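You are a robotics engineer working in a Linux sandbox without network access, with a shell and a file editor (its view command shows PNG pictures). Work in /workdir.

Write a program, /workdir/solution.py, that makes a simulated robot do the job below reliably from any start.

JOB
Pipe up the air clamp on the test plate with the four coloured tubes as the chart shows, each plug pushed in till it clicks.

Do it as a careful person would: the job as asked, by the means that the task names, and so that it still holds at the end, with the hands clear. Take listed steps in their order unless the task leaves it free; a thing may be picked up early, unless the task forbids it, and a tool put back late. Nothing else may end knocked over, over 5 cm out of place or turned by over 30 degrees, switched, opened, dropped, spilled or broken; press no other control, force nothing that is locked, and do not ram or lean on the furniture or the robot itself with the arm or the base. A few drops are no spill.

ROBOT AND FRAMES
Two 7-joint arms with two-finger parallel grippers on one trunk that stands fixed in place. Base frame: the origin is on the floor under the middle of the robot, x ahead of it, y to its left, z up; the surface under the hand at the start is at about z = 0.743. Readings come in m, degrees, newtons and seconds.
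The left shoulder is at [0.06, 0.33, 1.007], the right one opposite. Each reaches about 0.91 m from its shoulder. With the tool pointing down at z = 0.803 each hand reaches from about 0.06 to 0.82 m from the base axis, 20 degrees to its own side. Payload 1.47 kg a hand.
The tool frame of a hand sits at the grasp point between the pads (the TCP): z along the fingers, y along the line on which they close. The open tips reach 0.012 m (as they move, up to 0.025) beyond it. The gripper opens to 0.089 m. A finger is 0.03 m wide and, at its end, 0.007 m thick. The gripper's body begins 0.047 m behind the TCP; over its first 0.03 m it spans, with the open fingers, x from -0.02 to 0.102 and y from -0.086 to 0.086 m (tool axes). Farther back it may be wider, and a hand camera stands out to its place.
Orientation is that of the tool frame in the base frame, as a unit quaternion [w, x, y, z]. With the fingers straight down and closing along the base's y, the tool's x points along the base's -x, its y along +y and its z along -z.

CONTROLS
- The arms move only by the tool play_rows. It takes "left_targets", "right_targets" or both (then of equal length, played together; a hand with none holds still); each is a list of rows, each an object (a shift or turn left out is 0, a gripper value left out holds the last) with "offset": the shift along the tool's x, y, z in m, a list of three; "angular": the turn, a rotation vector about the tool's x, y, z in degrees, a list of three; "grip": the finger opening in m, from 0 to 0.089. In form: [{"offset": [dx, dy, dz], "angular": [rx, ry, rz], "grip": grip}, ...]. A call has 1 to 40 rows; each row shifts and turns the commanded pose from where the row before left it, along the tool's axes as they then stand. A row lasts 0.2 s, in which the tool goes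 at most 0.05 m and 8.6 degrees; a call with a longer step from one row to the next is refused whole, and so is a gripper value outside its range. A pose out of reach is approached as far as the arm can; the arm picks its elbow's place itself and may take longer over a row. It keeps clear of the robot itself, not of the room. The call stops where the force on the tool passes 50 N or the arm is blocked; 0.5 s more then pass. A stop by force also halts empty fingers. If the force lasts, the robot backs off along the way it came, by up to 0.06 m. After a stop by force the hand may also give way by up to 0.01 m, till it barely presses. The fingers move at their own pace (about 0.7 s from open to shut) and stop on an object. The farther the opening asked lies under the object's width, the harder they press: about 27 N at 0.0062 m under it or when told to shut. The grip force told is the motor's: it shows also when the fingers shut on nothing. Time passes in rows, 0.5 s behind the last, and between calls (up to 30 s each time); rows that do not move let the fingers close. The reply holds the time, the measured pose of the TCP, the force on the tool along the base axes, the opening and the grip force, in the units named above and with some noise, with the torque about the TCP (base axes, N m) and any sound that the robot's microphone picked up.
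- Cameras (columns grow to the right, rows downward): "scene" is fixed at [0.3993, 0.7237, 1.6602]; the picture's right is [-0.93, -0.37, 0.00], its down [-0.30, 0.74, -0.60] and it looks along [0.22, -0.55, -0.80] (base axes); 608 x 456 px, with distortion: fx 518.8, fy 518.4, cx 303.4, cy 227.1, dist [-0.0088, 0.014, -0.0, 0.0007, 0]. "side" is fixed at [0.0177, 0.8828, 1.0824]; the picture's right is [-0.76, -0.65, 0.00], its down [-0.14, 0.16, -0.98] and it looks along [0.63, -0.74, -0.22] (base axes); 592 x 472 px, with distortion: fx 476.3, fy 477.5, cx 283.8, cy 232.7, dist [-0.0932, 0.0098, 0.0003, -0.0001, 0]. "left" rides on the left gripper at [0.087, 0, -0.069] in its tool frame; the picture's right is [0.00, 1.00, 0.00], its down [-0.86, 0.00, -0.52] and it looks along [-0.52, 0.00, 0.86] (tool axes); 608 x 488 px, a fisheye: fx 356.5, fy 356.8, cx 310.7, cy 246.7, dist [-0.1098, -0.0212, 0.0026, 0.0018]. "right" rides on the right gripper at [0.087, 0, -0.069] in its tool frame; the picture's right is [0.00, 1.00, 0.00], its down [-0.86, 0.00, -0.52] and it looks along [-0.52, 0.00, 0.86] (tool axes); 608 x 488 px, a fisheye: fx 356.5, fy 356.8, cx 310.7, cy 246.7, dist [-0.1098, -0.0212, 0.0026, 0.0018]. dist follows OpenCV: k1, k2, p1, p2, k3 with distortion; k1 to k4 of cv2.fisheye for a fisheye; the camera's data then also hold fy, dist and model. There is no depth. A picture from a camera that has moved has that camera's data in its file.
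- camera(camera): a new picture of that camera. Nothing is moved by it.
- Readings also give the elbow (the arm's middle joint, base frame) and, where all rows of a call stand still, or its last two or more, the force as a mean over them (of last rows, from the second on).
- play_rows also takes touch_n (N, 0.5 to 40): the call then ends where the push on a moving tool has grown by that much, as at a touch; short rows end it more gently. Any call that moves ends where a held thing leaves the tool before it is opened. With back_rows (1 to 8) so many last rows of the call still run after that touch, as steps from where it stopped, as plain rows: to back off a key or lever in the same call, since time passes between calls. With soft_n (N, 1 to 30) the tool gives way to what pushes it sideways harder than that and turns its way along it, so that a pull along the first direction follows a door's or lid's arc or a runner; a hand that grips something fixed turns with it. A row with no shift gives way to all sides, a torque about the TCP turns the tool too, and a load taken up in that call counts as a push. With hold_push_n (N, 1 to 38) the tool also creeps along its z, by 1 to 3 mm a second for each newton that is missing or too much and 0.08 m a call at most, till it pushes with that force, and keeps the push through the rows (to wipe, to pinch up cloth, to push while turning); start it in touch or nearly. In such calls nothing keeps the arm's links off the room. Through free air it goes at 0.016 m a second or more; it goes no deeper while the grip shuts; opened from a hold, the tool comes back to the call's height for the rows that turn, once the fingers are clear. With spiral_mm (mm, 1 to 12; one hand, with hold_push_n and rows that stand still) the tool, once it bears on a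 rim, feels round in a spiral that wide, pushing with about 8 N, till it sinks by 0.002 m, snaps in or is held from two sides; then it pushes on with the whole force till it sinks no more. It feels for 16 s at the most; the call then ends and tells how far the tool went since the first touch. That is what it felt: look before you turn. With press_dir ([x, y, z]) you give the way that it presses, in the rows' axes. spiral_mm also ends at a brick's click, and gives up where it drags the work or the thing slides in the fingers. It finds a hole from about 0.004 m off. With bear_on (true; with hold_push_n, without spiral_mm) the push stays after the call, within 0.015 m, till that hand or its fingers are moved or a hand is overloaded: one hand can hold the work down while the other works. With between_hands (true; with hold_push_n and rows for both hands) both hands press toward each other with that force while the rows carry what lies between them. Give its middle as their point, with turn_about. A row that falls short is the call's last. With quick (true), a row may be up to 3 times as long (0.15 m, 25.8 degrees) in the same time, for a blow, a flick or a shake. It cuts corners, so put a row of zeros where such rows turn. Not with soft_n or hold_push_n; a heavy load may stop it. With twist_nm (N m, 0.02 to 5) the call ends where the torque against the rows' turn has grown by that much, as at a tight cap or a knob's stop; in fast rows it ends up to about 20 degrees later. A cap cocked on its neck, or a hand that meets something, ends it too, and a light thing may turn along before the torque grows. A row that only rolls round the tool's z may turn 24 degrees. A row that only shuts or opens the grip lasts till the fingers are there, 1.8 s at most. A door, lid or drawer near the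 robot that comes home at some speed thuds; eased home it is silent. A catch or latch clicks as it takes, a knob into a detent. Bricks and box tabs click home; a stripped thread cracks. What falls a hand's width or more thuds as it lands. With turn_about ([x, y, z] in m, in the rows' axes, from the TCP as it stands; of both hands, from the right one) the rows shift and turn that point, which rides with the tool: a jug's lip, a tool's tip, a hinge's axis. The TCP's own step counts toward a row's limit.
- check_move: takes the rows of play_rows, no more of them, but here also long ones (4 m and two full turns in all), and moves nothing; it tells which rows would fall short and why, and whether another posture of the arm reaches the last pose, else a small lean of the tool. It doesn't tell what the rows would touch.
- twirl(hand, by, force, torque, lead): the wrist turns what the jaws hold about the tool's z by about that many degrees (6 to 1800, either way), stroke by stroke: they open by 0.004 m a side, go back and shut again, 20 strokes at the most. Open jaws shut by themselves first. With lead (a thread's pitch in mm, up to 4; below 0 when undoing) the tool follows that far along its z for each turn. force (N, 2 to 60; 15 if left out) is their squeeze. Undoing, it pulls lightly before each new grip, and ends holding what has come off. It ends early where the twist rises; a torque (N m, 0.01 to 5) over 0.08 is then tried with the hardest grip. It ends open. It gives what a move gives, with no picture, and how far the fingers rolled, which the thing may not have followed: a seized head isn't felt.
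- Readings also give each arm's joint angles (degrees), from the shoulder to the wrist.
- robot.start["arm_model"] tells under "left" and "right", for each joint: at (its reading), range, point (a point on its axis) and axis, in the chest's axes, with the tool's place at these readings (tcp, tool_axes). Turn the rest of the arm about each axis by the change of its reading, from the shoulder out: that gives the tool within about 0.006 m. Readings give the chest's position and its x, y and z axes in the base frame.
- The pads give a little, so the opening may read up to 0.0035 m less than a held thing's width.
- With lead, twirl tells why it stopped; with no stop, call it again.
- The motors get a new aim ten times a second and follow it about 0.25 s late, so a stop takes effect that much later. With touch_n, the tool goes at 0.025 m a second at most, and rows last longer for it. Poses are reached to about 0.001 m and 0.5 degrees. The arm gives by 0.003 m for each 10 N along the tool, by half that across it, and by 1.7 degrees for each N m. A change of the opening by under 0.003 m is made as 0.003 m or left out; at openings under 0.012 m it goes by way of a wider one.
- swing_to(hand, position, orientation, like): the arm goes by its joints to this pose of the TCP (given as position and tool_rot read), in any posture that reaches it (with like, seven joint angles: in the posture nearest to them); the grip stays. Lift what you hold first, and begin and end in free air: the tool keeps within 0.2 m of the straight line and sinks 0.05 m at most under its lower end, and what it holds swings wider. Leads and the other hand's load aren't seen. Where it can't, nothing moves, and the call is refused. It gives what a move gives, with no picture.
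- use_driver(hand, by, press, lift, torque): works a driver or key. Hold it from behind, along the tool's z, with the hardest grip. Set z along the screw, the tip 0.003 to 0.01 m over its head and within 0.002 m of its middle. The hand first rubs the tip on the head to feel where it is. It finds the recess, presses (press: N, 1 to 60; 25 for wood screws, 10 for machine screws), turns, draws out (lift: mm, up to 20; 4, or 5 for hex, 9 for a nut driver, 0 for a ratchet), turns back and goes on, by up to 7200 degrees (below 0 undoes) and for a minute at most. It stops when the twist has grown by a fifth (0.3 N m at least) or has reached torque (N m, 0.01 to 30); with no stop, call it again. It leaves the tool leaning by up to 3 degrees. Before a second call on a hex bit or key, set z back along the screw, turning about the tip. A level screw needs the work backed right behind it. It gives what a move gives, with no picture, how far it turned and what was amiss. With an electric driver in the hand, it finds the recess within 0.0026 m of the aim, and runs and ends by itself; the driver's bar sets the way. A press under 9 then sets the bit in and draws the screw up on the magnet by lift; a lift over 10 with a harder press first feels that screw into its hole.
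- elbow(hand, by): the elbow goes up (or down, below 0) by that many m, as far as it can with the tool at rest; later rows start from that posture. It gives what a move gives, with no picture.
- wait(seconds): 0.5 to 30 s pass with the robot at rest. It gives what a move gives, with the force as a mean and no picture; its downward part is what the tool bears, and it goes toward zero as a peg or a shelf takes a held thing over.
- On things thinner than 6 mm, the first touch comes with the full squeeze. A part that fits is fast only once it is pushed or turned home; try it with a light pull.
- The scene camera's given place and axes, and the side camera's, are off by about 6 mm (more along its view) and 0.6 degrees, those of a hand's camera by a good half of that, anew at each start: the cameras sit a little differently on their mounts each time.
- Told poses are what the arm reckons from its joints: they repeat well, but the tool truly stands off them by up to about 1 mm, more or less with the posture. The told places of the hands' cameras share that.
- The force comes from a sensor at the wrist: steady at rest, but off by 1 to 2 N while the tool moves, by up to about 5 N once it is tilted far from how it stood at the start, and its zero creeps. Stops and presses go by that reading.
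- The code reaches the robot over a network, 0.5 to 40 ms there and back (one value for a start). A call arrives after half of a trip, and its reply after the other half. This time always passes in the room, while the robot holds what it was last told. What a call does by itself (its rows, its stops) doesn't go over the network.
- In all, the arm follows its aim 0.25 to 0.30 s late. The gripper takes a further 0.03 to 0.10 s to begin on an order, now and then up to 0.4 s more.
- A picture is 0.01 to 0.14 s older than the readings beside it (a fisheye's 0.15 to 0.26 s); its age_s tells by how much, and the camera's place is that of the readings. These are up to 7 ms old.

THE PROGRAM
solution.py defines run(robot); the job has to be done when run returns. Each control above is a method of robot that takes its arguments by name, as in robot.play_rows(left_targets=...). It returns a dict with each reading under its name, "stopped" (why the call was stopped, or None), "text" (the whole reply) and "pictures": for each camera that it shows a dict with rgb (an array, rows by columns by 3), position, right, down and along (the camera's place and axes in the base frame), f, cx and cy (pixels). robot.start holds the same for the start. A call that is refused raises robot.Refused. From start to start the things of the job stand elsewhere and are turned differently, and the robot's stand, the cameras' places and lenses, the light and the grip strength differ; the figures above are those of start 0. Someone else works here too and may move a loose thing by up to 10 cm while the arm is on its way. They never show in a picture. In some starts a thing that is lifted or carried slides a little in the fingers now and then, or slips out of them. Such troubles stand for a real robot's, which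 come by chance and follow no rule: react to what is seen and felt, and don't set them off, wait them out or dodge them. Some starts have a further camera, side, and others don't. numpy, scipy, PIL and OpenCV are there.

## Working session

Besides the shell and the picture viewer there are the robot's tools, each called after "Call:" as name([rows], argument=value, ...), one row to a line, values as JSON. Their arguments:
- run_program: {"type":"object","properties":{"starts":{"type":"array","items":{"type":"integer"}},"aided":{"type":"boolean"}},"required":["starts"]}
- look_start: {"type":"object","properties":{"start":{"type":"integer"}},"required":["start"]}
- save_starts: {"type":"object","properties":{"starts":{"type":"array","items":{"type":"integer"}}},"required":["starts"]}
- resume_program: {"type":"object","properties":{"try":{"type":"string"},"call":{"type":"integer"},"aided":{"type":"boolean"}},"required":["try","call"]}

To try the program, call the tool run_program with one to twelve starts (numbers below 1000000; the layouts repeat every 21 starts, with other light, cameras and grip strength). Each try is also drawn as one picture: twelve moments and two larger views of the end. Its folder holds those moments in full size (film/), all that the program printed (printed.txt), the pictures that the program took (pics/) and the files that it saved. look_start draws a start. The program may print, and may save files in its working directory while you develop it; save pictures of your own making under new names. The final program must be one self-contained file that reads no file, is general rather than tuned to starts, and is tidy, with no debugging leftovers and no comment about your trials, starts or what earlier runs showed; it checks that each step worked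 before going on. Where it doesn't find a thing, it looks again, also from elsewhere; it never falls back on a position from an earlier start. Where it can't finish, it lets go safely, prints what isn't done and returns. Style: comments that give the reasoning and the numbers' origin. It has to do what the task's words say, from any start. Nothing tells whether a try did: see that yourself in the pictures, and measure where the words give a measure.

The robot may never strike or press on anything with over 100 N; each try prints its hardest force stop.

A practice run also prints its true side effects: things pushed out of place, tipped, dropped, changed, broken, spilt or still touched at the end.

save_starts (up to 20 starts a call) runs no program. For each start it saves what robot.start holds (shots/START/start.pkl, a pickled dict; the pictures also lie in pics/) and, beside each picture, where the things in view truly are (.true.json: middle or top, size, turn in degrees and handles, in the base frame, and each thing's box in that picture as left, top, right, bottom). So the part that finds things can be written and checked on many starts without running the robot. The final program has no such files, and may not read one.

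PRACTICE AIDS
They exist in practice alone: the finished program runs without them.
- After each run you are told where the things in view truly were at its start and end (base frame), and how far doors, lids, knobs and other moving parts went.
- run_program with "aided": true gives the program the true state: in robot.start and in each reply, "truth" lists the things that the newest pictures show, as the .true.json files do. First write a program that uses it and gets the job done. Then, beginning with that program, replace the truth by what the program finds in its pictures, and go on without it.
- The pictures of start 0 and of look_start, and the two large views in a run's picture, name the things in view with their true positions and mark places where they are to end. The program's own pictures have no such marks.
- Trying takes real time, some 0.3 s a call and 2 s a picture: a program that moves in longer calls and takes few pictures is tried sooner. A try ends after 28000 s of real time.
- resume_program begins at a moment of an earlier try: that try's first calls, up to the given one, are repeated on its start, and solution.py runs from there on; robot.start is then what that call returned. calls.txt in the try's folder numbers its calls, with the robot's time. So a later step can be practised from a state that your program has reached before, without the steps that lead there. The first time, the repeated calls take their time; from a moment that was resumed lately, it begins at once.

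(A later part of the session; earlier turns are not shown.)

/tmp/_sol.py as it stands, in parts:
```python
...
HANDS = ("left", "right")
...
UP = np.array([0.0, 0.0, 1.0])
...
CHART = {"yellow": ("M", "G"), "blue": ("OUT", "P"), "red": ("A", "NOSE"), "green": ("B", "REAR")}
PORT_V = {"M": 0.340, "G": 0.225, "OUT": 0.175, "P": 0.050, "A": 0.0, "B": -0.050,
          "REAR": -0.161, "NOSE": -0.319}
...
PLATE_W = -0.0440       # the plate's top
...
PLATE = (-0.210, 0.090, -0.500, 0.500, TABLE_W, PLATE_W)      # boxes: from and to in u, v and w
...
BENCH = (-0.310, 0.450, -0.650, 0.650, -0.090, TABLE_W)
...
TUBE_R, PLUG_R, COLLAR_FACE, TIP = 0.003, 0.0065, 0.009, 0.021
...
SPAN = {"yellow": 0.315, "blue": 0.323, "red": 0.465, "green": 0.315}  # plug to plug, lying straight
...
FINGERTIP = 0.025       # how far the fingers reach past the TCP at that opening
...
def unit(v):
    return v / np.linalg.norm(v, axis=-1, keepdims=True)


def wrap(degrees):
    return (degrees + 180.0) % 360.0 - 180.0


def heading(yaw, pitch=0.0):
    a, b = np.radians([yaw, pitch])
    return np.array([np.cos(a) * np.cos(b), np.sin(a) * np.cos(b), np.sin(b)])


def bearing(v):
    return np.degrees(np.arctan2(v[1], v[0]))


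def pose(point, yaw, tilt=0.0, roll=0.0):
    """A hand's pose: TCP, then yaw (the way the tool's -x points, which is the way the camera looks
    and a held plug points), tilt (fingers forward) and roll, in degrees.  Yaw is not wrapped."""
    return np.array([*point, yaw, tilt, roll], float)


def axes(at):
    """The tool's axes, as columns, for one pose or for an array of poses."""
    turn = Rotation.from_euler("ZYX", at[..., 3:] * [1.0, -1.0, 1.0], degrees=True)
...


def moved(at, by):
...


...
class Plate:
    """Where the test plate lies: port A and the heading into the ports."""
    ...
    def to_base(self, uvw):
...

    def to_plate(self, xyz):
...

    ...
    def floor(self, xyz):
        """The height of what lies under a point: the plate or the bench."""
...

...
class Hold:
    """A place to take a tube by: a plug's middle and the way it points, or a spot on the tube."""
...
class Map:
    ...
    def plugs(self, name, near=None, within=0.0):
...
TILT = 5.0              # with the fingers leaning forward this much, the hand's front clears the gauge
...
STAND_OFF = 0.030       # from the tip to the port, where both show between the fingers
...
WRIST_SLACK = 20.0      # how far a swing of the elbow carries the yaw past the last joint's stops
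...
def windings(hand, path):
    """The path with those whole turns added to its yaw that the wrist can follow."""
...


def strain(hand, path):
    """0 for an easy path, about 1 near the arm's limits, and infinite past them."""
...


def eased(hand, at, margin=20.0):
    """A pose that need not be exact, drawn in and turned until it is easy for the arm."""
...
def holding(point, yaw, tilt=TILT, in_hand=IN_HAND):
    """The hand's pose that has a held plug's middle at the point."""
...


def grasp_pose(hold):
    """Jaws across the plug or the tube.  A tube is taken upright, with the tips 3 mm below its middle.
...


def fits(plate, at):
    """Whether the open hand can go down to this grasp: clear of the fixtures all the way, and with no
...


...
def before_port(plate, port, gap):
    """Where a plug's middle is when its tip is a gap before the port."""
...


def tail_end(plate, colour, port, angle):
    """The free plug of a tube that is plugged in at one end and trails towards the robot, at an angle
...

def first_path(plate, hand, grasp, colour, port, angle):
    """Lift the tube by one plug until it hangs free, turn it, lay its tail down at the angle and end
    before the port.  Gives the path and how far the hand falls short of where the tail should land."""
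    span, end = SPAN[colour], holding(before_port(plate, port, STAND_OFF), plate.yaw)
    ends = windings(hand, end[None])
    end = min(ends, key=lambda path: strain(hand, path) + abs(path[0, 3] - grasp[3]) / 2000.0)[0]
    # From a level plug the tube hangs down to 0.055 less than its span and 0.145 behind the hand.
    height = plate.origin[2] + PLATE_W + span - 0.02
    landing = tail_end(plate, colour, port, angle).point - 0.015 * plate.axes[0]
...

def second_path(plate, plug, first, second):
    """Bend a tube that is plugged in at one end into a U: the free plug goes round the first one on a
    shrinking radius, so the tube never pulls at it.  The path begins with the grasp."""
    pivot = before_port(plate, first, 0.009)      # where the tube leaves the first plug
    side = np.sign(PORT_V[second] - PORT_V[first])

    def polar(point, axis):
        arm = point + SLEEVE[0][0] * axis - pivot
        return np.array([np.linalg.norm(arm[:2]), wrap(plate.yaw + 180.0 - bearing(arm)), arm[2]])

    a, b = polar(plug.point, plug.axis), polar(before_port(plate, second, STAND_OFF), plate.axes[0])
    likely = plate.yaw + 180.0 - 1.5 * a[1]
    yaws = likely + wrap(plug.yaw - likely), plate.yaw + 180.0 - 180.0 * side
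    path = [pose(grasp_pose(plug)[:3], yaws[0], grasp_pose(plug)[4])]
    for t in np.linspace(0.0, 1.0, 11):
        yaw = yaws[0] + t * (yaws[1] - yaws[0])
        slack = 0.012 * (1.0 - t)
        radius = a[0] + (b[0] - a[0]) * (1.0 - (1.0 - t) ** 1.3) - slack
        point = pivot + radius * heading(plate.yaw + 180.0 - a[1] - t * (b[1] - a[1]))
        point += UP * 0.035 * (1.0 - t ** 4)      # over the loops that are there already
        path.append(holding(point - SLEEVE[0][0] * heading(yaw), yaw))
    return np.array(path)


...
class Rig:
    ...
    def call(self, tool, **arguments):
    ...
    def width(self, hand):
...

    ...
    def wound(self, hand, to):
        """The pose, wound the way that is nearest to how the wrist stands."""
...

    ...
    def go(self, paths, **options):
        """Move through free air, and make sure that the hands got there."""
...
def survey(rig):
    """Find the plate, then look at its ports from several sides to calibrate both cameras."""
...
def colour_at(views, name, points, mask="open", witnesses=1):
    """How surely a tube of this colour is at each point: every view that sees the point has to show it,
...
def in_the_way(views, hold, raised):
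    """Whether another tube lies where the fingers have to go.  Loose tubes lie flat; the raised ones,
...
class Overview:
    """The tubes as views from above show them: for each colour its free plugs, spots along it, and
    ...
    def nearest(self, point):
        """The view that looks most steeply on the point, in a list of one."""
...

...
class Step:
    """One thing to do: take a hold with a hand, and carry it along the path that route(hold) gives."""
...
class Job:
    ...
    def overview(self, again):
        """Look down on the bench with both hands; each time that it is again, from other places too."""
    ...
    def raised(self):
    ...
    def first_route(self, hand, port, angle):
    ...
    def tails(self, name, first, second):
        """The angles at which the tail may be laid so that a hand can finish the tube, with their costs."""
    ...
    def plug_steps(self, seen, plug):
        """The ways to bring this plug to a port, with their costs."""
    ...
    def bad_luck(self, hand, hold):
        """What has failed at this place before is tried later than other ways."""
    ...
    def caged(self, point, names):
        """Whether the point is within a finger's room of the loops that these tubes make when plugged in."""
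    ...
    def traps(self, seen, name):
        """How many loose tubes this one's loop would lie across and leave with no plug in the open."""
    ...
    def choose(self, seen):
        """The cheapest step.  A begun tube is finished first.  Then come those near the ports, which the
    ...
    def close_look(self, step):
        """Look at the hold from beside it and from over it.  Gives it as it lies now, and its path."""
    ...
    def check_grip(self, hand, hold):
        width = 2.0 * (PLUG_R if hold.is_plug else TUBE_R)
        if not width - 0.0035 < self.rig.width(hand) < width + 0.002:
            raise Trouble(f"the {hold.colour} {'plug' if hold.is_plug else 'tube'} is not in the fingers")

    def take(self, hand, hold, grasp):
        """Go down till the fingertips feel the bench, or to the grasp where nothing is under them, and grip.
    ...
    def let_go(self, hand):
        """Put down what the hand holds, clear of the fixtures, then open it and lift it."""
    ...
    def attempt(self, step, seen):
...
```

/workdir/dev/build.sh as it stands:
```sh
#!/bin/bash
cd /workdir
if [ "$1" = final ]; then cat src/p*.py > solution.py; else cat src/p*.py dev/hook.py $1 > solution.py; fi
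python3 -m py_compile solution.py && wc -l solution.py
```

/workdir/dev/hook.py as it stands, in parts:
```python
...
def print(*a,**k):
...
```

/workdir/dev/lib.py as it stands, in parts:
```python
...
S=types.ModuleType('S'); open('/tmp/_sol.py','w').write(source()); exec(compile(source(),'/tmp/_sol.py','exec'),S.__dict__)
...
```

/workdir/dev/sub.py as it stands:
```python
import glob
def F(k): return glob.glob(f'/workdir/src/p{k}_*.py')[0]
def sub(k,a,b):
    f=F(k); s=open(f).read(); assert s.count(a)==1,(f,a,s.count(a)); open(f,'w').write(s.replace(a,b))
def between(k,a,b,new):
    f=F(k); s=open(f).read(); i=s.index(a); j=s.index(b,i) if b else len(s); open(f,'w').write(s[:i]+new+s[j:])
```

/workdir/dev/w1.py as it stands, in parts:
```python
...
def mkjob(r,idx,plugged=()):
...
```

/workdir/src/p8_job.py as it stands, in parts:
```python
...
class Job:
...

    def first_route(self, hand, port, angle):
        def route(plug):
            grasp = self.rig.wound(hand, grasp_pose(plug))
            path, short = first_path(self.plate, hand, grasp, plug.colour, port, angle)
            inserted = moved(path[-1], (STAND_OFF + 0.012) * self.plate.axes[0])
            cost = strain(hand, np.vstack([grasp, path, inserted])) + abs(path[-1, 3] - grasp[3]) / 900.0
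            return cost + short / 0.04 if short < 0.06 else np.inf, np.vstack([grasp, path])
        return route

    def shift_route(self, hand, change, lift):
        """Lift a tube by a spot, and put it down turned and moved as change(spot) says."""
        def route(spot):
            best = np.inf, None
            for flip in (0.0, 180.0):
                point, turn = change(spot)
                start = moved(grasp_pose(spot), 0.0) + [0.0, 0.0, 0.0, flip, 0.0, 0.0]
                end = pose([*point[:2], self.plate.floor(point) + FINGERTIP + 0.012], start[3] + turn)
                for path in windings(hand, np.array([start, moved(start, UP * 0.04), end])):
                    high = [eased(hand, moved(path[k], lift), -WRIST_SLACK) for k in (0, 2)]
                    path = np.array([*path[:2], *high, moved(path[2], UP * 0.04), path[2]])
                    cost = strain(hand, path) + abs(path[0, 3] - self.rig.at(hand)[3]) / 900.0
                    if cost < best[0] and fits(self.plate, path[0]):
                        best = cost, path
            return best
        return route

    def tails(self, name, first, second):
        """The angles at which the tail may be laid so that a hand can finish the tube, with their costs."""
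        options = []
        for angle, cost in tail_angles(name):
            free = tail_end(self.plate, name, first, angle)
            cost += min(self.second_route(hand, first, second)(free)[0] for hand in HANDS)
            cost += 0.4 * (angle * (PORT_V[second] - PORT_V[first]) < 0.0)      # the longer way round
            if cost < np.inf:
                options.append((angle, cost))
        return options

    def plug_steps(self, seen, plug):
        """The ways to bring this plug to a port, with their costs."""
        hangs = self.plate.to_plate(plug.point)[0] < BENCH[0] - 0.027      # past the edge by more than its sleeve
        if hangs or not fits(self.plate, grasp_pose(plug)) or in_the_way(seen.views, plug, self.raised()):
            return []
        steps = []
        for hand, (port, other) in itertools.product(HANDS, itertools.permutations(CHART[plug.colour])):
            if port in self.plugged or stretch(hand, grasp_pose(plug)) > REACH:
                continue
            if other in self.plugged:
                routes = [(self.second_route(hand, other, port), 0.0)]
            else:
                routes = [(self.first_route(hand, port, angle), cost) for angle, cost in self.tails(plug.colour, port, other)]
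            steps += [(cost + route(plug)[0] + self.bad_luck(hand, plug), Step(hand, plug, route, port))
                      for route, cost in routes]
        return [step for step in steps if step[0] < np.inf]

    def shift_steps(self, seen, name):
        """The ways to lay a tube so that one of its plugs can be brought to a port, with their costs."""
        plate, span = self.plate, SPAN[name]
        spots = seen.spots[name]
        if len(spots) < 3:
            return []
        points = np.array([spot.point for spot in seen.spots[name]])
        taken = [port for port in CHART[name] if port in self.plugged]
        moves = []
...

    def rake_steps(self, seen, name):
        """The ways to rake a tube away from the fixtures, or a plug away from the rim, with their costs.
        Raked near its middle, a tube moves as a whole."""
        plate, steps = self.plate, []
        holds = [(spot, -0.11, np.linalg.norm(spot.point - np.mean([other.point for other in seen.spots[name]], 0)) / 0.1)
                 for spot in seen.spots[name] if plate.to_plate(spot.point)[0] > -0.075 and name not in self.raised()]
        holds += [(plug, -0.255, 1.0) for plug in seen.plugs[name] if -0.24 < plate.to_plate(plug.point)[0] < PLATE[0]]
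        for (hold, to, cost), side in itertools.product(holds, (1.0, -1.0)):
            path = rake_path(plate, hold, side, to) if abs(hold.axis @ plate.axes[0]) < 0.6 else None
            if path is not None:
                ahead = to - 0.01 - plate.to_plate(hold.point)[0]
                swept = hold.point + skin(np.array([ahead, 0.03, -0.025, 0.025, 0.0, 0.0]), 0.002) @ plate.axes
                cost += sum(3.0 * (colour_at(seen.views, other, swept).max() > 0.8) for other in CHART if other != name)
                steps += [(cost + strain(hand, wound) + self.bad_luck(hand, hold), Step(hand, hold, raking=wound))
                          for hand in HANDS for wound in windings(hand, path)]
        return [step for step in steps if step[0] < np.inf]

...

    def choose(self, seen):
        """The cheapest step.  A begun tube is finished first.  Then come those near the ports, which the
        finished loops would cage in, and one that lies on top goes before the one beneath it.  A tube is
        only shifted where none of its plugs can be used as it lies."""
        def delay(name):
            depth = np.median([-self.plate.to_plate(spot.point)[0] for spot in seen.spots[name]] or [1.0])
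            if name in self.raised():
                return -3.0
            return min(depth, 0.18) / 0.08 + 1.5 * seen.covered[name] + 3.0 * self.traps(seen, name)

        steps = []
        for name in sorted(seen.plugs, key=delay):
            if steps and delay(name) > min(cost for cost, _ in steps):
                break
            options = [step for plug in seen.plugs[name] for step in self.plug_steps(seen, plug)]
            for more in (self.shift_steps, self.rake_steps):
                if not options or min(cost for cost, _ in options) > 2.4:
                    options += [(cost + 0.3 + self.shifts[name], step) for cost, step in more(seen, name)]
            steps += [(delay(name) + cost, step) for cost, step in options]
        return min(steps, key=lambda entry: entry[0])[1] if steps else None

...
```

View /workdir/view/z.png

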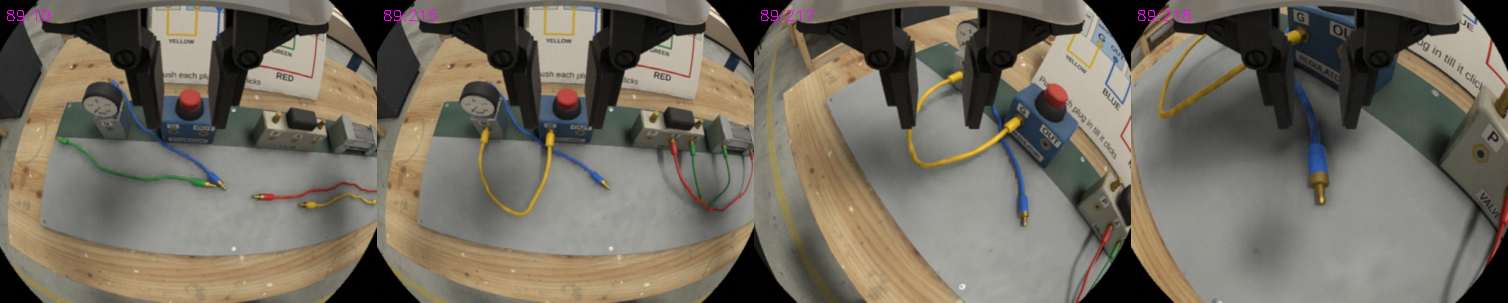

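```bash
cd /workdir/dev; cat > ed.py <<'E'
from sub import *
between(5,"def first_path","def second_path",'''def first_path(plate, hand, grasp, colour, port, angle, LAND=-0.24, EXTRA=0.0, POW=3.0):
    """Lift the tube by one plug until it hangs free, turn it, lay its tail down at the angle and end
    before the port.  Gives the path and how far the hand falls short of where the tail should land."""
    span, end = SPAN[colour], holding(before_port(plate, port, STAND_OFF), plate.yaw)
    ends = windings(hand, end[None])
    end = min(ends, key=lambda path: strain(hand, path) + abs(path[0, 3] - grasp[3]) / 2000.0)[0]
    # The tail lands just past the rim: beyond the other tubes, and so far from the bench's edge that
    # the tube stays on the bench if it slips out of the fingers.
    _, v, w = plate.to_plate(tail_end(plate, colour, port, angle).point)
    landing = plate.to_base([LAND, v + EXTRA * np.sign(angle), w])
    # From a level plug the tube hangs down to 0.055 less than its span and 0.145 behind the hand.
    height, yaw = plate.origin[2] + PLATE_W + span - 0.02, end[3] - angle
    for _ in range(2):      # the wrist may not turn that far
        wanted = holding([*(landing + 0.13 * heading(yaw))[:2], height], yaw, 20.0)
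        top = eased(hand, wanted, -8.0)
        yaw = top[3]
    # While it turns, the tube's middle stays over the plate: clear of the fixtures and of the edge.
    turning = []
    for t in np.linspace(0.0, 1.0, int(abs(top[3] - grasp[3]) / 25.0) + 3)[:-1]:
        at = grasp + t * (top - grasp)
        u = -0.14 + 0.06 * np.cos(np.radians(at[3] - plate.yaw))
        at[:3] += (u - plate.to_plate(at[:3])[0]) * plate.axes[0]
        turning.append(eased(hand, pose([*at[:2], top[2]], at[3], TILT), -8.0))
    # The tail's end stays where it lands if the hand comes down on a circle about it.
    laying = []
    for t in np.linspace(0.0, 1.0, 7)[1:-1]:
        at = top + t * (end - top)
        at[3] = top[3] + t ** POW * (end[3] - top[3])
        radius = (1.0 - t) * np.linalg.norm(top[:3] - landing) + t * np.linalg.norm(end[:3] - landing)
        at[:3] = landing + radius * unit(at[:3] - landing)
        at[:3] -= max(plate.to_plate(at[:3] - end[:3] + plate.origin)[0] + 0.04 * (1.0 - t), 0.0) * plate.axes[0]
        laying.append(at)
    path = [moved(grasp, UP * 0.04), *turning, top, *laying, end]
    return np.array(path), np.linalg.norm(top[:3] - wanted[:3])


''')
sub(8,'''        width = 2.0 * (PLUG_R if hold.is_plug else TUBE_R)
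        if not width - 0.0035 < self.rig.width(hand) < width + 0.002:
''','''        """The pads may read 3.5 mm too little.  To shift a tube, its sleeve will do as well."""
        if not 2.0 * (PLUG_R if hold.is_plug else TUBE_R) - 0.0035 < self.rig.width(hand) < 2.0 * PLUG_R + 0.002:
''')
E
python3 ed.py; cat > a.py <<'E'
from lib import *
for x,y in itertools.product((0.61,0.66,0.71),(0.05,-0.05,-0.15)) if (itertools:=__import__('itertools')) else 0:
    pl=S.Plate([x,y,0.79],0)
    out=[]
    for hand,port,ang in (('right','NOSE',51),('right','A',-51),('left','A',-51),('right','A',51)):
        g=S.holding(pl.to_base([-0.1,-0.3 if hand=='right' else 0.05,-0.0375]),270 if hand=='right' else 90)
        p,sh=S.first_path(pl,hand,g,'red',port,ang)
        out.append(f"{hand[0]} {port} {ang}: short {sh:.3f} yaw {p[-7,3]:.0f} u {pl.to_plate(p[-7,:3])[0]:.2f} st {S.strain(hand,p):.1f}")
    print(x,y,' | '.join(out))
E
sed -i '1a import itertools' a.py; sed -i "s/ if (itertools:=__import__('itertools')) else 0//" a.py; python3 a.py
cat > e12.py <<'E'


# ---- laying experiment
def run(robot):
    import builtins,traceback
    try:
        job=Job(robot); rig=job.rig
        job.plate,job.casts=survey(rig); plate=job.plate
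        for _ in range(8):
            seen=job.overview(0)
            for c in list(seen.plugs):
                if c!='red': seen.plugs[c]=[]; 
            keep=dict(seen.plugs); seen.plugs={'red':keep['red']}
            step=job.choose(seen)
            if step.port and step.hand=='right': break
            job.attempt(step,seen) if not step.port else job.failures.append((step.hand,step.hold))
        hand=step.hand
        hold,path=job.close_look(step); job.take(hand,hold,path[0]); grasp=path[0]
        rig.go({hand:path[1:3]},step=0.03)
        for port,ang in (('NOSE',51),('A',-51)):
            for kw,st in VARIANTS:
                p,sh=first_path(plate,hand,grasp,'red',port,ang,**kw)
                rig.go({hand:p[-9:]},step=st,turn=7.0,rest=2)
                out=[]
                for w in (0,8):
                    if w: rig.call('wait',seconds=w)
                    T=rig.call('camera',camera='scene')['truth']; T=T['things'] if isinstance(T,dict) else T
                    P=[plate.to_plate(t['centre']) for t in T if t['name']=='red plug']
                    P=[q for q in P if np.linalg.norm(q-plate.to_plate(rig.at(hand)[:3]))>0.08]
                    out.append((P[0]-[0,PORT_V[port],0]).round(2).tolist() if P else None)
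                print('LAY',port,kw,st,'short %.3f'%sh,out)
                rig.go({hand:p[-2:-10:-1]},step=0.04,turn=7.0,rest=5)
        job.let_go(hand)
    except Exception:
        print(traceback.format_exc()[-300:]); builtins.print(traceback.format_exc()[-200:])
VARIANTS=[(dict(LAND=-0.24),0.03),(dict(LAND=-0.20),0.03),(dict(LAND=-0.20,EXTRA=0.05),0.03),(dict(LAND=-0.17,EXTRA=0.05),0.03),(dict(LAND=-0.22,EXTRA=0.03),0.015),(dict(LAND=-0.22,EXTRA=0.10),0.03)]
E
./build.sh dev/e12.py
```

```text
0.61 0.05 r NOSE 51: short 0.000 yaw 309 u -0.17 st 0.1 | r A -51: short 0.000 yaw 383 u -0.14 st 0.5 | l A -51: short 0.165 yaw 51 u -0.27 st 0.2 | r A 51: short 0.260 yaw 309 u -0.31 st 0.1
0.61 -0.05 r NOSE 51: short 0.000 yaw 30 u -0.13 st 0.7 | r A -51: short 0.000 yaw 366 u -0.13 st 0.5 | l A -51: short 0.260 yaw 51 u -0.31 st 0.1 | r A 51: short 0.165 yaw 309 u -0.27 st 0.1
0.61 -0.15 r NOSE 51: short 0.000 yaw 17 u -0.13 st 0.5 | r A -51: short 0.000 yaw 349 u -0.13 st 0.5 | l A -51: short 0.350 yaw 51 u -0.33 st 0.1 | r A 51: short 0.080 yaw 309 u -0.22 st 0.1
0.66 0.05 r NOSE 51: short 0.010 yaw 309 u -0.18 st 0.2 | r A -51: short 0.000 yaw 381 u -0.14 st 0.7 | l A -51: short 0.190 yaw 51 u -0.29 st 0.2 | r A 51: short 0.280 yaw 309 u -0.33 st 0.2
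0.66 -0.05 r NOSE 51: short 0.000 yaw 26 u -0.13 st 0.6 | r A -51: short 0.000 yaw 366 u -0.13 st 0.5 | l A -51: short 0.280 yaw 51 u -0.33 st 0.2 | r A 51: short 0.190 yaw 309 u -0.29 st 0.1
0.66 -0.15 r NOSE 51: short 0.000 yaw 14 u -0.13 st 0.6 | r A -51: short 0.000 yaw 351 u -0.13 st 0.6 | l A -51: short 0.370 yaw 51 u -0.36 st 0.7 | r A 51: short 0.105 yaw 309 u -0.24 st 0.1
0.71 0.05 r NOSE 51: short 0.050 yaw 309 u -0.21 st 0.2 | r A -51: short 0.000 yaw 379 u -0.14 st 0.7 | l A -51: short 0.220 yaw 51 u -0.32 st 0.1 | r A 51: short 0.305 yaw 309 u -0.36 st 0.2
0.71 -0.05 r NOSE 51: short 0.000 yaw 23 u -0.13 st 0.7 | r A -51: short 0.000 yaw 366 u -0.13 st 0.6 | l A -51: short 0.305 yaw 51 u -0.36 st 0.1 | r A 51: short 0.220 yaw 309 u -0.32 st 0.1
0.71 -0.15 r NOSE 51: short 0.000 yaw 12 u -0.13 st 0.7 | r A -51: short 0.000 yaw 353 u -0.13 st 0.7 | l A -51: short 0.390 yaw 51 u -0.39 st inf | r A 51: short 0.135 yaw 309 u -0.27 st 0.2
1528 solution.py
```

Call:
run_program(starts=[63,66,70,72,73,85], aided=true)

```text
start 63: the program ran to its end; ended at 314 s after 95 calls; force stops 0; side effects: cp red tube a on the floor; cp red tube b on the floor; picture: runs/021_start63/film.png
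truly, at the start (base frame, m): yellow air tube middle [0.646, -0.219, 0.753]; yellow plug middle [0.553, -0.091, 0.752], turned 27.0 degrees; yellow plug middle [0.736, -0.349, 0.752], turned -138.0 degrees; blue air tube middle [0.692, 0.156, 0.75]; blue plug middle [0.685, 0.318, 0.752], turned -1.0 degrees; blue plug middle [0.677, -0.005, 0.752], turned 178.0 degrees; red air tube middle [0.621, -0.145, 0.75]; red plug middle [0.62, 0.087, 0.752], turned 0.0 degrees; red plug middle [0.597, -0.376, 0.752], turned 5.0 degrees; green air tube middle [0.654, 0.336, 0.75]; green plug middle [0.639, 0.493, 0.752], turned 2.0 degrees; green plug middle [0.645, 0.179, 0.752], turned -180.0 degrees
truly, at the end (base frame, m): yellow air tube middle [0.643, -0.231, 0.752]; yellow plug middle [0.585, -0.084, 0.753], turned -153.0 degrees; yellow plug middle [0.717, -0.371, 0.753], turned 23.0 degrees; blue air tube middle [0.692, 0.156, 0.75]; blue plug middle [0.685, 0.318, 0.752], turned -1.0 degrees; blue plug middle [0.677, -0.005, 0.752], turned 178.0 degrees; red air tube middle [0.396, -0.309, 0.666]; red plug middle [0.34, -0.303, 0.465], turned 58.0 degrees; red plug middle [0.551, -0.381, 0.753], turned -115.0 degrees; green air tube middle [0.654, 0.336, 0.75]; green plug middle [0.639, 0.493, 0.752], turned 2.0 degrees; green plug middle [0.645, 0.179, 0.752], turned -180.0 degrees

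start 66: the program ran to its end; ended at 316 s after 95 calls; force stops 0; side effects: none; picture: runs/021_start66/film.png
truly, at the start (base frame, m): yellow air tube middle [0.52, -0.118, 0.753]; yellow plug middle [0.531, 0.039, 0.752], turned -9.0 degrees; yellow plug middle [0.496, -0.274, 0.752], turned 177.0 degrees; blue air tube middle [0.603, 0.178, 0.75]; blue plug middle [0.584, 0.339, 0.752], turned 4.0 degrees; blue plug middle [0.599, 0.016, 0.752], turned -180.0 degrees; red air tube middle [0.543, -0.194, 0.75]; red plug middle [0.473, 0.027, 0.752], turned 19.0 degrees; red plug middle [0.583, -0.422, 0.752], turned -171.0 degrees; green air tube middle [0.626, 0.265, 0.753]; green plug middle [0.658, 0.418, 0.752], turned -14.0 degrees; green plug middle [0.56, 0.124, 0.753], turned 160.0 degrees
truly, at the end (base frame, m): yellow air tube middle [0.492, -0.242, 0.75]; yellow plug middle [0.541, -0.093, 0.753], turned 110.0 degrees; yellow plug middle [0.427, -0.386, 0.747], turned -109.0 degrees; blue air tube middle [0.603, 0.178, 0.75]; blue plug middle [0.584, 0.339, 0.752], turned 4.0 degrees; blue plug middle [0.599, 0.016, 0.752], turned -180.0 degrees; red air tube middle [0.362, -0.365, 0.693]; red plug middle [0.247, -0.366, 0.518], turned 76.0 degrees; red plug middle [0.554, -0.408, 0.753], turned -109.0 degrees; green air tube middle [0.626, 0.265, 0.753]; green plug middle [0.658, 0.418, 0.752], turned -14.0 degrees; green plug middle [0.56, 0.124, 0.753], turned 160.0 degrees

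start 70: the program ran to its end; ended at 327 s after 95 calls; force stops 0; side effects: none; picture: runs/021_start70/film.png
truly, at the start (base frame, m): yellow air tube middle [0.527, -0.246, 0.75]; yellow plug middle [0.533, -0.089, 0.752], turned -5.0 degrees; yellow plug middle [0.498, -0.4, 0.752], turned 173.0 degrees; blue air tube middle [0.591, 0.155, 0.75]; blue plug middle [0.634, 0.311, 0.752], turned -19.0 degrees; blue plug middle [0.526, 0.006, 0.753], turned 151.0 degrees; red air tube middle [0.611, -0.124, 0.75]; red plug middle [0.625, 0.107, 0.752], turned -5.0 degrees; red plug middle [0.573, -0.353, 0.752], turned 169.0 degrees; green air tube middle [0.546, 0.195, 0.751]; green plug middle [0.505, 0.347, 0.752], turned -168.0 degrees; green plug middle [0.565, 0.039, 0.753], turned -16.0 degrees
truly, at the end (base frame, m): yellow air tube middle [0.531, -0.23, 0.75]; yellow plug middle [0.539, -0.075, 0.753], turned 126.0 degrees; yellow plug middle [0.482, -0.378, 0.753], turned 158.0 degrees; blue air tube middle [0.591, 0.155, 0.75]; blue plug middle [0.634, 0.311, 0.752], turned -19.0 degrees; blue plug middle [0.526, 0.006, 0.753], turned 151.0 degrees; red air tube middle [0.354, -0.427, 0.662]; red plug middle [0.329, -0.467, 0.461], turned 91.0 degrees; red plug middle [0.513, -0.405, 0.753], turned -88.0 degrees; green air tube middle [0.546, 0.195, 0.751]; green plug middle [0.505, 0.347, 0.752], turned -168.0 degrees; green plug middle [0.565, 0.039, 0.753], turned -16.0 degrees

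start 72: the program ran to its end; ended at 335 s after 97 calls; force stops 0; side effects: cp red tube a on the floor; cp red tube b on the floor; picture: runs/021_start72/film.png
truly, at the start (base frame, m): yellow air tube middle [0.67, -0.353, 0.75]; yellow plug middle [0.661, -0.196, 0.752], turned 0.0 degrees; yellow plug middle [0.655, -0.51, 0.752], turned 178.0 degrees; blue air tube middle [0.599, -0.044, 0.75]; blue plug middle [0.595, 0.118, 0.752], turned -2.0 degrees; blue plug middle [0.579, -0.205, 0.752], turned 176.0 degrees; red air tube middle [0.651, -0.349, 0.75]; red plug middle [0.639, -0.117, 0.752], turned 2.0 degrees; red plug middle [0.64, -0.581, 0.752], turned 176.0 degrees; green air tube middle [0.611, 0.154, 0.75]; green plug middle [0.574, 0.307, 0.752], turned 10.0 degrees; green plug middle [0.625, -0.003, 0.752], turned -172.0 degrees
truly, at the end (base frame, m): yellow air tube middle [0.67, -0.353, 0.75]; yellow plug middle [0.661, -0.196, 0.752], turned 0.0 degrees; yellow plug middle [0.655, -0.51, 0.753], turned 178.0 degrees; blue air tube middle [0.599, -0.044, 0.75]; blue plug middle [0.595, 0.118, 0.752], turned -2.0 degrees; blue plug middle [0.579, -0.205, 0.752], turned 176.0 degrees; red air tube middle [0.407, -0.58, 0.005]; red plug middle [0.628, -0.566, 0.007], turned 100.0 degrees; red plug middle [0.205, -0.492, 0.007], turned -123.0 degrees; green air tube middle [0.611, 0.154, 0.75]; green plug middle [0.574, 0.307, 0.752], turned 10.0 degrees; green plug middle [0.625, -0.003, 0.752], turned -172.0 degrees

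start 73: the program ran to its end; ended at 177 s after 62 calls; force stops 0; side effects: cp red tube a is still touched; picture: runs/021_start73/film.png
truly, at the start (base frame, m): yellow air tube middle [0.466, -0.292, 0.75]; yellow plug middle [0.477, -0.136, 0.752], turned -7.0 degrees; yellow plug middle [0.433, -0.446, 0.752], turned 171.0 degrees; blue air tube middle [0.429, 0.226, 0.752]; blue plug middle [0.272, 0.191, 0.734], turned -91.0 degrees; blue plug middle [0.584, 0.277, 0.753], turned 111.0 degrees; red air tube middle [0.511, -0.092, 0.75]; red plug middle [0.492, 0.14, 0.752], turned 3.0 degrees; red plug middle [0.515, -0.324, 0.752], turned -178.0 degrees; green air tube middle [0.587, 0.104, 0.75]; green plug middle [0.546, 0.255, 0.752], turned 13.0 degrees; green plug middle [0.599, -0.052, 0.752], turned -174.0 degrees
truly, at the end (base frame, m): yellow air tube middle [0.466, -0.292, 0.75]; yellow plug middle [0.476, -0.136, 0.753], turned -6.0 degrees; yellow plug middle [0.433, -0.446, 0.753], turned 170.0 degrees; blue air tube middle [0.429, 0.226, 0.752]; blue plug middle [0.272, 0.191, 0.734], turned -91.0 degrees; blue plug middle [0.584, 0.277, 0.753], turned 111.0 degrees; red air tube middle [0.392, -0.041, 1.008]; red plug middle [0.436, 0.05, 1.185], turned 7.0 degrees; red plug middle [0.373, -0.056, 0.779], turned -114.0 degrees; green air tube middle [0.587, 0.104, 0.75]; green plug middle [0.546, 0.255, 0.752], turned 13.0 degrees; green plug middle [0.599, -0.052, 0.752], turned -174.0 degrees
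rn=7.0,rest=5)
    ~~~~~~^^^^^^^^^^^^^^^^^^^^^^^^^^^^^^^^^^^^^^^^^^^^^^^
  File "solution.py", line 791, in go
    raise Trouble("a pose was out of reach")
<run_path>.Trouble: a pose was out of reach

start 85: the program ran to its end; ended at 326 s after 96 calls; force stops 0; side effects: none; picture: runs/021_start85/film.png
truly, at the start (base frame, m): yellow air tube middle [0.504, -0.222, 0.75]; yellow plug middle [0.499, -0.065, 0.752], turned -1.0 degrees; yellow plug middle [0.487, -0.379, 0.752], turned 177.0 degrees; blue air tube middle [0.582, 0.233, 0.753]; blue plug middle [0.51, 0.378, 0.752], turned 24.0 degrees; blue plug middle [0.626, 0.078, 0.752], turned -161.0 degrees; red air tube middle [0.615, -0.213, 0.75]; red plug middle [0.564, 0.014, 0.752], turned 12.0 degrees; red plug middle [0.643, -0.443, 0.752], turned -175.0 degrees; green air tube middle [0.568, 0.234, 0.75]; green plug middle [0.619, 0.384, 0.752], turned -27.0 degrees; green plug middle [0.521, 0.083, 0.752], turned 171.0 degrees
truly, at the end (base frame, m): yellow air tube middle [0.503, -0.222, 0.75]; yellow plug middle [0.498, -0.065, 0.753], turned -3.0 degrees; yellow plug middle [0.491, -0.379, 0.753], turned 179.0 degrees; blue air tube middle [0.582, 0.233, 0.753]; blue plug middle [0.51, 0.378, 0.752], turned 24.0 degrees; blue plug middle [0.626, 0.078, 0.752], turned -161.0 degrees; red air tube middle [0.379, -0.248, 0.695]; red plug middle [0.556, -0.324, 0.753], turned -115.0 degrees; red plug middle [0.299, -0.209, 0.512], turned 65.0 degrees; green air tube middle [0.568, 0.234, 0.75]; green plug middle [0.619, 0.384, 0.752], turned -27.0 degrees; green plug middle [0.521, 0.083, 0.752], turned 171.0 degrees
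```

```bash
cd /workdir; for s in 63 66 70 72 73 85; do echo == $s; grep -h "^LAY" runs/021_start$s/dbg.txt | sed "s/'//g; s/LAND: //; s/EXTRA: //; s/LAY //; s/short 0.000//; s/, -0.04\]/]/g" | paste - - ; done
```

```text
== 63
NOSE {-0.24} 0.03 short 0.050 [[-0.26, 0.37], [-0.26, 0.37]]	NOSE {-0.2} 0.03 short 0.080 [[-0.25, 0.37], [-0.25, 0.37]]
NOSE {-0.2, 0.05} 0.03 short 0.115 [[-0.29, 0.36], [-0.29, 0.36]]	NOSE {-0.17, 0.05} 0.03 short 0.135 [[-0.29, 0.36], [-0.29, 0.36]]
NOSE {-0.22, 0.03} 0.015 short 0.085 [[-0.31, 0.35], [-0.31, 0.35]]	NOSE {-0.22, 0.1} 0.03 short 0.135 [[-0.39, 0.1, -0.21], [-0.39, 0.11, -0.21]]
A {-0.24} 0.03  [[-0.23, -0.3], [-0.23, -0.3]]	A {-0.2} 0.03  [[-0.18, -0.3], [-0.18, -0.3]]
A {-0.2, 0.05} 0.03  [[-0.18, -0.34], [-0.18, -0.34]]	A {-0.17, 0.05} 0.03  [[-0.17, -0.32], [-0.17, -0.32]]
A {-0.22, 0.03} 0.015  [[-0.23, -0.31], [-0.23, -0.31]]	A {-0.22, 0.1} 0.03  [[-0.22, -0.34], [-0.22, -0.34]]
== 66
NOSE {-0.24} 0.03  [[-0.27, 0.36], [-0.27, 0.36]]	NOSE {-0.2} 0.03 short 0.005 [[-0.19, 0.39], [-0.19, 0.39]]
NOSE {-0.2, 0.05} 0.03 short 0.040 [[-0.23, 0.38], [-0.23, 0.38]]	NOSE {-0.17, 0.05} 0.03 short 0.065 [[-0.24, 0.38], [-0.24, 0.38]]
NOSE {-0.22, 0.03} 0.015 short 0.010 [[-0.25, 0.37], [-0.25, 0.37]]	NOSE {-0.22, 0.1} 0.03 short 0.065 [[-0.27, 0.36], [-0.27, 0.36]]
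A {-0.24} 0.03  [[-0.27, -0.32], [-0.27, -0.32]]	A {-0.2} 0.03  [[-0.23, -0.29], [-0.27, -0.3]]
A {-0.2, 0.05} 0.03  [[-0.2, -0.32], [-0.2, -0.32]]	A {-0.17, 0.05} 0.03  [[-0.16, -0.29, -0.03], [-0.16, -0.29, -0.03]]
A {-0.22, 0.03} 0.015  [[-0.25, -0.32], [-0.25, -0.32]]	A {-0.22, 0.1} 0.03  [[-0.19, -0.36], [-0.19, -0.36]]
== 70
NOSE {-0.24} 0.03  [[-0.38, 0.03, -0.22], [-0.39, 0.02, -0.22]]	NOSE {-0.2} 0.03  [[-0.29, 0.33], [-0.29, 0.33]]
NOSE {-0.2, 0.05} 0.03 short 0.020 [[-0.28, 0.34], [-0.31, 0.34]]	NOSE {-0.17, 0.05} 0.03 short 0.040 [[-0.39, 0.19, -0.18], [-0.38, 0.13, -0.2]]
NOSE {-0.22, 0.03} 0.015  [[-0.24, 0.33], [-0.24, 0.33]]	NOSE {-0.22, 0.1} 0.03 short 0.040 [[-0.37, 0.21, -0.17], [-0.39, 0.12, -0.21]]
A {-0.24} 0.03  [[-0.25, -0.29], [-0.25, -0.29]]	A {-0.2} 0.03  [[-0.19, -0.29], [-0.19, -0.29]]
A {-0.2, 0.05} 0.03  [[-0.17, -0.34], [-0.17, -0.34]]	A {-0.17, 0.05} 0.03  [[-0.2, -0.3], [-0.2, -0.3]]
A {-0.22, 0.03} 0.015  [[-0.21, -0.3], [-0.21, -0.3]]	A {-0.22, 0.1} 0.03  [[-0.28, -0.28], [-0.28, -0.28]]
== 72
NOSE {-0.24} 0.03  [[-0.38, 0.14, -0.2], [-0.38, 0.15, -0.2]]	NOSE {-0.2} 0.03  [[-0.27, 0.35], [-0.27, 0.35]]
NOSE {-0.2, 0.05} 0.03 short 0.005 [[-0.37, 0.12, -0.2], [-0.38, 0.15, -0.2]]	NOSE {-0.17, 0.05} 0.03 short 0.030 [[-0.38, 0.04, -0.22], [-0.39, 0.03, -0.22]]
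NOSE {-0.22, 0.03} 0.015  [[-0.3, 0.34], [-0.3, 0.34]]	NOSE {-0.22, 0.1} 0.03 short 0.015 [[-0.3, 0.33], [-0.3, 0.33]]
A {-0.24} 0.03  [[-0.39, -0.04, -0.22], [-0.39, -0.07, -0.22]]	A {-0.2} 0.03  [[-0.38, -0.05, -0.22], [-0.39, -0.03, -0.23]]
A {-0.2, 0.05} 0.03  [[-0.38, -0.05, -0.23], [-0.39, -0.05, -0.22]]	A {-0.17, 0.05} 0.03 short 0.015 [[-0.38, -0.05, -0.23], [-0.39, -0.05, -0.22]]
A {-0.22, 0.03} 0.015  [[-0.38, -0.05, -0.22], [-0.38, -0.05, -0.22]]	A {-0.22, 0.1} 0.03  [[-0.39, -0.04, -0.23], [-0.39, -0.04, -0.23]]
== 73
NOSE {-0.24} 0.03  [[-0.38, 0.04, -0.23], [-0.38, 0.02, -0.23]]	NOSE {-0.2} 0.03  [[-0.37, 0.0, -0.23], [-0.38, 0.02, -0.23]]
NOSE {-0.2, 0.05} 0.03  [[-0.38, 0.11, -0.22], [-0.38, 0.09, -0.22]]	NOSE {-0.17, 0.05} 0.03 short 0.005 [[-0.38, 0.05, -0.22], [-0.38, 0.03, -0.23]]
NOSE {-0.22, 0.03} 0.015  [[-0.38, 0.02, -0.23], [-0.38, 0.02, -0.23]]	NOSE {-0.22, 0.1} 0.03 short 0.005 [[-0.37, 0.0, -0.23], [-0.38, 0.05, -0.23]]
== 85
NOSE {-0.24} 0.03  [[-0.32, 0.32, -0.05], [-0.32, 0.32, -0.05]]	NOSE {-0.2} 0.03 short 0.005 [[-0.31, 0.33], [-0.31, 0.33]]
NOSE {-0.2, 0.05} 0.03 short 0.040 [[-0.33, 0.31, -0.06], [-0.33, 0.31, -0.06]]	NOSE {-0.17, 0.05} 0.03 short 0.065 [[-0.32, 0.32, -0.05], [-0.32, 0.32, -0.05]]
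NOSE {-0.22, 0.03} 0.015 short 0.010 [[-0.3, 0.33], [-0.3, 0.33]]	NOSE {-0.22, 0.1} 0.03 short 0.065 [[-0.24, 0.36], [-0.24, 0.36]]
A {-0.24} 0.03  [[-0.27, -0.35], [-0.27, -0.35]]	A {-0.2} 0.03  [[-0.24, -0.36], [-0.24, -0.36]]
A {-0.2, 0.05} 0.03  [[-0.19, -0.37], [-0.19, -0.37]]	A {-0.17, 0.05} 0.03  [[-0.24, -0.36], [-0.24, -0.36]]
A {-0.22, 0.03} 0.015  [[-0.22, -0.36], [-0.22, -0.36]]	A {-0.22, 0.1} 0.03  [[-0.21, -0.37], [-0.21, -0.37]]
```

```bash
cd /workdir/dev; cat > ed.py <<'E'
from sub import *
between(5,"def first_path","    # From a level plug",'''def first_path(plate, hand, grasp, end, colour, port, angle):
    """Lift the tube by one plug until it hangs free, turn it, lay its tail down at the angle and come to
    the end pose.  Gives the path, and a cost for how far the arm falls short of laying the tail so."""
    # The tail lands just past the rim: beyond the other tubes, and so far from the bench's edge that
    # the tube stays on the bench if it slips out of the fingers.
    _, v, w = plate.to_plate(tail_end(plate, colour, port, angle).point)
    landing = plate.to_base([PLATE[0] - 0.025, v, w])
''')
sub(5,"PLATE_W + span - 0.02, end[3] - angle","PLATE_W + SPAN[colour] - 0.02, end[3] - angle")
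sub(5,"""        at[3] = top[3] + t ** POW * (end[3] - top[3])
""","""        at[3] = end[3] - (1.0 - t ** 3) * angle
""")
sub(5,"        laying.append(at)\n","        laying.append(pose(at[:3], eased(hand, at, -8.0)[3], at[4]))\n")
sub(5,"""    path = [moved(grasp, UP * 0.04), *turning, top, *laying, end]
    return np.array(path), np.linalg.norm(top[:3] - wanted[:3])
""","""    short = np.linalg.norm(top[:3] - wanted[:3])
    cost = short / 0.03 + ((end[3] - angle - yaw) / 50.0) ** 2 if short < 0.07 else np.inf
    return np.array([grasp, moved(grasp, UP * 0.04), *turning, top, *laying, end]), cost
""")
between(8,"    def first_route","    def tails",'''    def first_route(self, hand, port, angle):
        def route(plug):
            grasp, ways = self.rig.wound(hand, grasp_pose(plug)), []
            for end, in windings(hand, holding(before_port(self.plate, port, STAND_OFF), self.plate.yaw)[None]):
                path, cost = first_path(self.plate, hand, grasp, end, plug.colour, port, angle)
                inserted = moved(end, (STAND_OFF + 0.012) * self.plate.axes[0])
                ways.append((cost + strain(hand, np.vstack([path, inserted])) + abs(end[3] - grasp[3]) / 900.0, path))
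            return min(ways, key=lambda way: way[0])
        return route

    def shift_route(self, hand, change, lift):
        """Take a tube by a spot, carry it where lift(pose) says, and put it down turned and moved as
        change(spot) says."""
        def route(spot):
            best = np.inf, None
            for flip in (0.0, 180.0):
                point, turn = change(spot)
                start = grasp_pose(spot) + [0.0, 0.0, 0.0, flip, 0.0, 0.0]
                end = pose([*point[:2], self.plate.floor(point) + FINGERTIP + 0.012], start[3] + turn)
                for path in windings(hand, np.array([start, moved(start, UP * 0.04), end])):
                    high = [eased(hand, lift(path[k]), -WRIST_SLACK) for k in (0, 2)]
                    path = np.array([*path[:2], *high, moved(path[2], UP * 0.04), path[2]])
                    cost = strain(hand, path) + abs(path[0, 3] - self.rig.at(hand)[3]) / 900.0
                    if cost < best[0] and fits(self.plate, path[0]):
                        best = cost, path
            return best
        return route

''')
between(8,"    def shift_steps","    def rake_steps",'''    def swings(self, seen, name, port):
        """For a tube that is plugged in at one end: spots to take it by, ways to swing its tail about the
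        port, each with a cost, and how to lift it."""
        plate, span, pivot = self.plate, SPAN[name], before_port(self.plate, port, 0.009)
        spots = [(abs(np.linalg.norm(spot.point - pivot) - 0.7 * span) / 0.1, spot) for spot in seen.spots[name]
                 if 0.14 < np.linalg.norm(spot.point - pivot) < span - 0.06]    # there it lies on the bench
        changes = []
        for angle, cost in self.tails(name, port, next(other for other in CHART[name] if other != port)):
            def swing(spot, way=plate.yaw + 180.0 - angle):
                reach = np.linalg.norm((spot.point - pivot)[:2]) - 0.015
                along = spot.yaw + 180.0 * (spot.axis @ (spot.point - pivot) < 0.0)
                return pivot + reach * heading(way), wrap(way - along)
            changes.append((cost + 2.0 * in_the_way(seen.views, tail_end(plate, name, port, angle), self.raised()), swing))
        # High enough for a hanging plug to clear the bench's edge, and nearer the port so as not to pull.
        return spots, changes, lambda at: moved(at, UP * 0.11 + 0.025 * plate.axes[0])

    def lays(self, seen, name):
        """The same for a loose tube, which is laid along the plate, best by a spot near its middle."""
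        plate, span = self.plate, SPAN[name]
        ends = max(itertools.combinations([hold.point for hold in seen.spots[name] + seen.plugs[name]], 2),
                   key=lambda pair: np.linalg.norm(pair[0] - pair[1]))
        middle, turn = (ends[0] + ends[1]) / 2.0, (plate.yaw - bearing(ends[0] - ends[1])) % 180.0 - 90.0
        changes = []
        for u, v in itertools.product((-0.11, -0.165, -0.26), np.arange(-0.25, 0.26, 0.1)):
            place = plate.to_base([u, v, 0.0])
            place[2] = plate.floor(place) + PLUG_R
            plugs = [Hold(name, place + s * span / 2.0 * plate.axes[1], plate.yaw + s * 90.0) for s in (1, -1)]
            costs = [cost for plug in plugs for cost, _ in self.plug_steps(seen, plug)]
            if costs and np.linalg.norm(place - middle) > 0.05:
                line = place + np.outer(np.linspace(-0.55, 0.55, 80) * span, plate.axes[1])
                crowded = any(colour_at(seen.nearest(place), other, line + du * plate.axes[0]).max() > 0.8
                              for other in CHART if other != name for du in (-0.02, 0.0, 0.02))
                crowded += any(self.caged(point, self.raised()) for point in line)

                def lay(spot, place=place):
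                    return place + Rotation.from_euler("z", turn, degrees=True).apply(spot.point - middle), turn
                changes.append((min(costs) + crowded + 0.8 * (u < PLATE[0]) + abs(v) / 2.0, lay))

        def lift(at):       # over the plate, where it would do no harm if it fell
            return moved(at, UP * 0.6 * span + max(-0.15 - plate.to_plate(at[:3])[0], 0.0) * plate.axes[0])
        return [(np.linalg.norm(spot.point - middle) / 0.1, spot) for spot in seen.spots[name]], changes, lift

    def shift_steps(self, seen, name):
        """The ways to lay a tube so that one of its plugs can be brought to a port, with their costs."""
        if len(seen.spots[name]) < 2:
            return []
        taken = self.plugged & set(CHART[name])
        spots, changes, lift = self.swings(seen, name, *taken) if taken else self.lays(seen, name)
        free = ((cost, spot) for cost, spot in sorted(spots, key=lambda entry: entry[0] + self.bad_luck(None, entry[1]))
                if any(fits(self.plate, grasp_pose(spot) + [0.0, 0.0, 0.0, flip, 0.0, 0.0]) for flip in (0.0, 180.0))
                and not in_the_way(seen.views, spot, self.raised()))
        steps = []
        for (spot_cost, spot), (change_cost, change), hand in itertools.product(
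                itertools.islice(free, 6), sorted(changes, key=lambda entry: entry[0])[:6], HANDS):
            route = self.shift_route(hand, change, lift)
            steps.append((spot_cost + change_cost + route(spot)[0] + self.bad_luck(hand, spot), Step(hand, spot, route)))
        return [step for step in steps if step[0] < np.inf]

''')
between(8,"    def choose","        steps = []\n        for name in sorted",'''    def choose(self, seen):
        """The cheapest step.  A loose tube that hangs over the bench's edge is saved before it creeps off,
        and a begun tube is finished.  Then come those near the ports and others that a finished loop
        would cage in, and one that lies on top goes before the one beneath it.  A tube is only shifted
        where its plugs are hard to use as it lies."""
        def delay(name):
            depths = [-self.plate.to_plate(hold.point)[0] for hold in seen.spots[name] + seen.plugs[name]] or [0.2]
            if name in self.raised():
                return -3.0
            if max(depths) > -BENCH[0]:
                return -8.0
            return min(np.median(depths), 0.18) / 0.08 + 1.5 * seen.covered[name] + 3.0 * self.traps(seen, name)

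''')
E
python3 ed.py && ./build.sh dev/e11.py; cat > a.py <<'E'
from w1 import *
import time
for s in (63,66,67,70,72,73,78,79,83):
    job,V=mkjob(f'019_start{s}',[10,11]); t=time.time(); seen=S.Overview(V,job.plate,job.plugged); st=job.choose(seen); t=time.time()-t
    o=sorted([(round(float(k),1),x.hand[0],x.port,int(x.route(p)[1][-1,3]),int(x.route(p)[1][-7,3])) for p in seen.plugs['red'] for k,x in job.plug_steps(seen,p)])
    print(s,job.plate.origin[:2].round(2),st.hand[0],st.hold.colour,st.port,'%.1fs'%t,o[:4])
E
python3 a.py
```

```text
1535 solution.py
63 [0.71 0.05] l blue None 2.7s [(1.9, 'r', 'NOSE', 359, 308), (2.1, 'r', 'NOSE', 359, 308)]
66 [ 0.66 -0.  ] l green B 1.3s [(0.3, 'r', 'NOSE', 359, 308), (0.6, 'r', 'NOSE', 359, 308), (1.3, 'r', 'A', 359, 373), (1.7, 'r', 'A', 359, 373)]
67 [ 0.71 -0.  ] l yellow G 7.0s [(1.3, 'r', 'NOSE', 360, 309), (1.6, 'r', 'A', 360, 372), (1.6, 'r', 'NOSE', 360, 309), (1.8, 'r', 'A', 360, 372)]
70 [ 0.66 -0.05] r red NOSE 1.0s [(0.6, 'r', 'NOSE', 360, 309), (1.8, 'r', 'A', 360, 365)]
72 [ 0.71 -0.15] l blue OUT 3.8s [(1.9, 'r', 'A', 0, 50), (1.9, 'r', 'NOSE', 359, 308), (2.1, 'r', 'A', 0, 50), (2.1, 'r', 'NOSE', 359, 308)]
73 [ 0.61 -0.05] l green None 3.2s [(0.5, 'r', 'NOSE', 360, 309), (0.8, 'r', 'NOSE', 360, 309), (1.7, 'l', 'A', 0, -22), (1.8, 'r', 'A', 360, 365)]
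78 [ 0.66 -0.15] r blue P 7.6s [(2.0, 'r', 'NOSE', 360, 309), (2.2, 'r', 'A', 0, 51)]
79 [0.71 0.  ] l blue P 3.1s [(1.5, 'r', 'NOSE', 360, 309), (1.8, 'r', 'A', 360, 372)]
83 [ 0.71 -0.15] l blue OUT 1.6s [(1.8, 'r', 'A', 0, 50), (1.9, 'r', 'NOSE', 359, 308), (2.1, 'r', 'A', 0, 50), (2.1, 'r', 'NOSE', 359, 308)]
```

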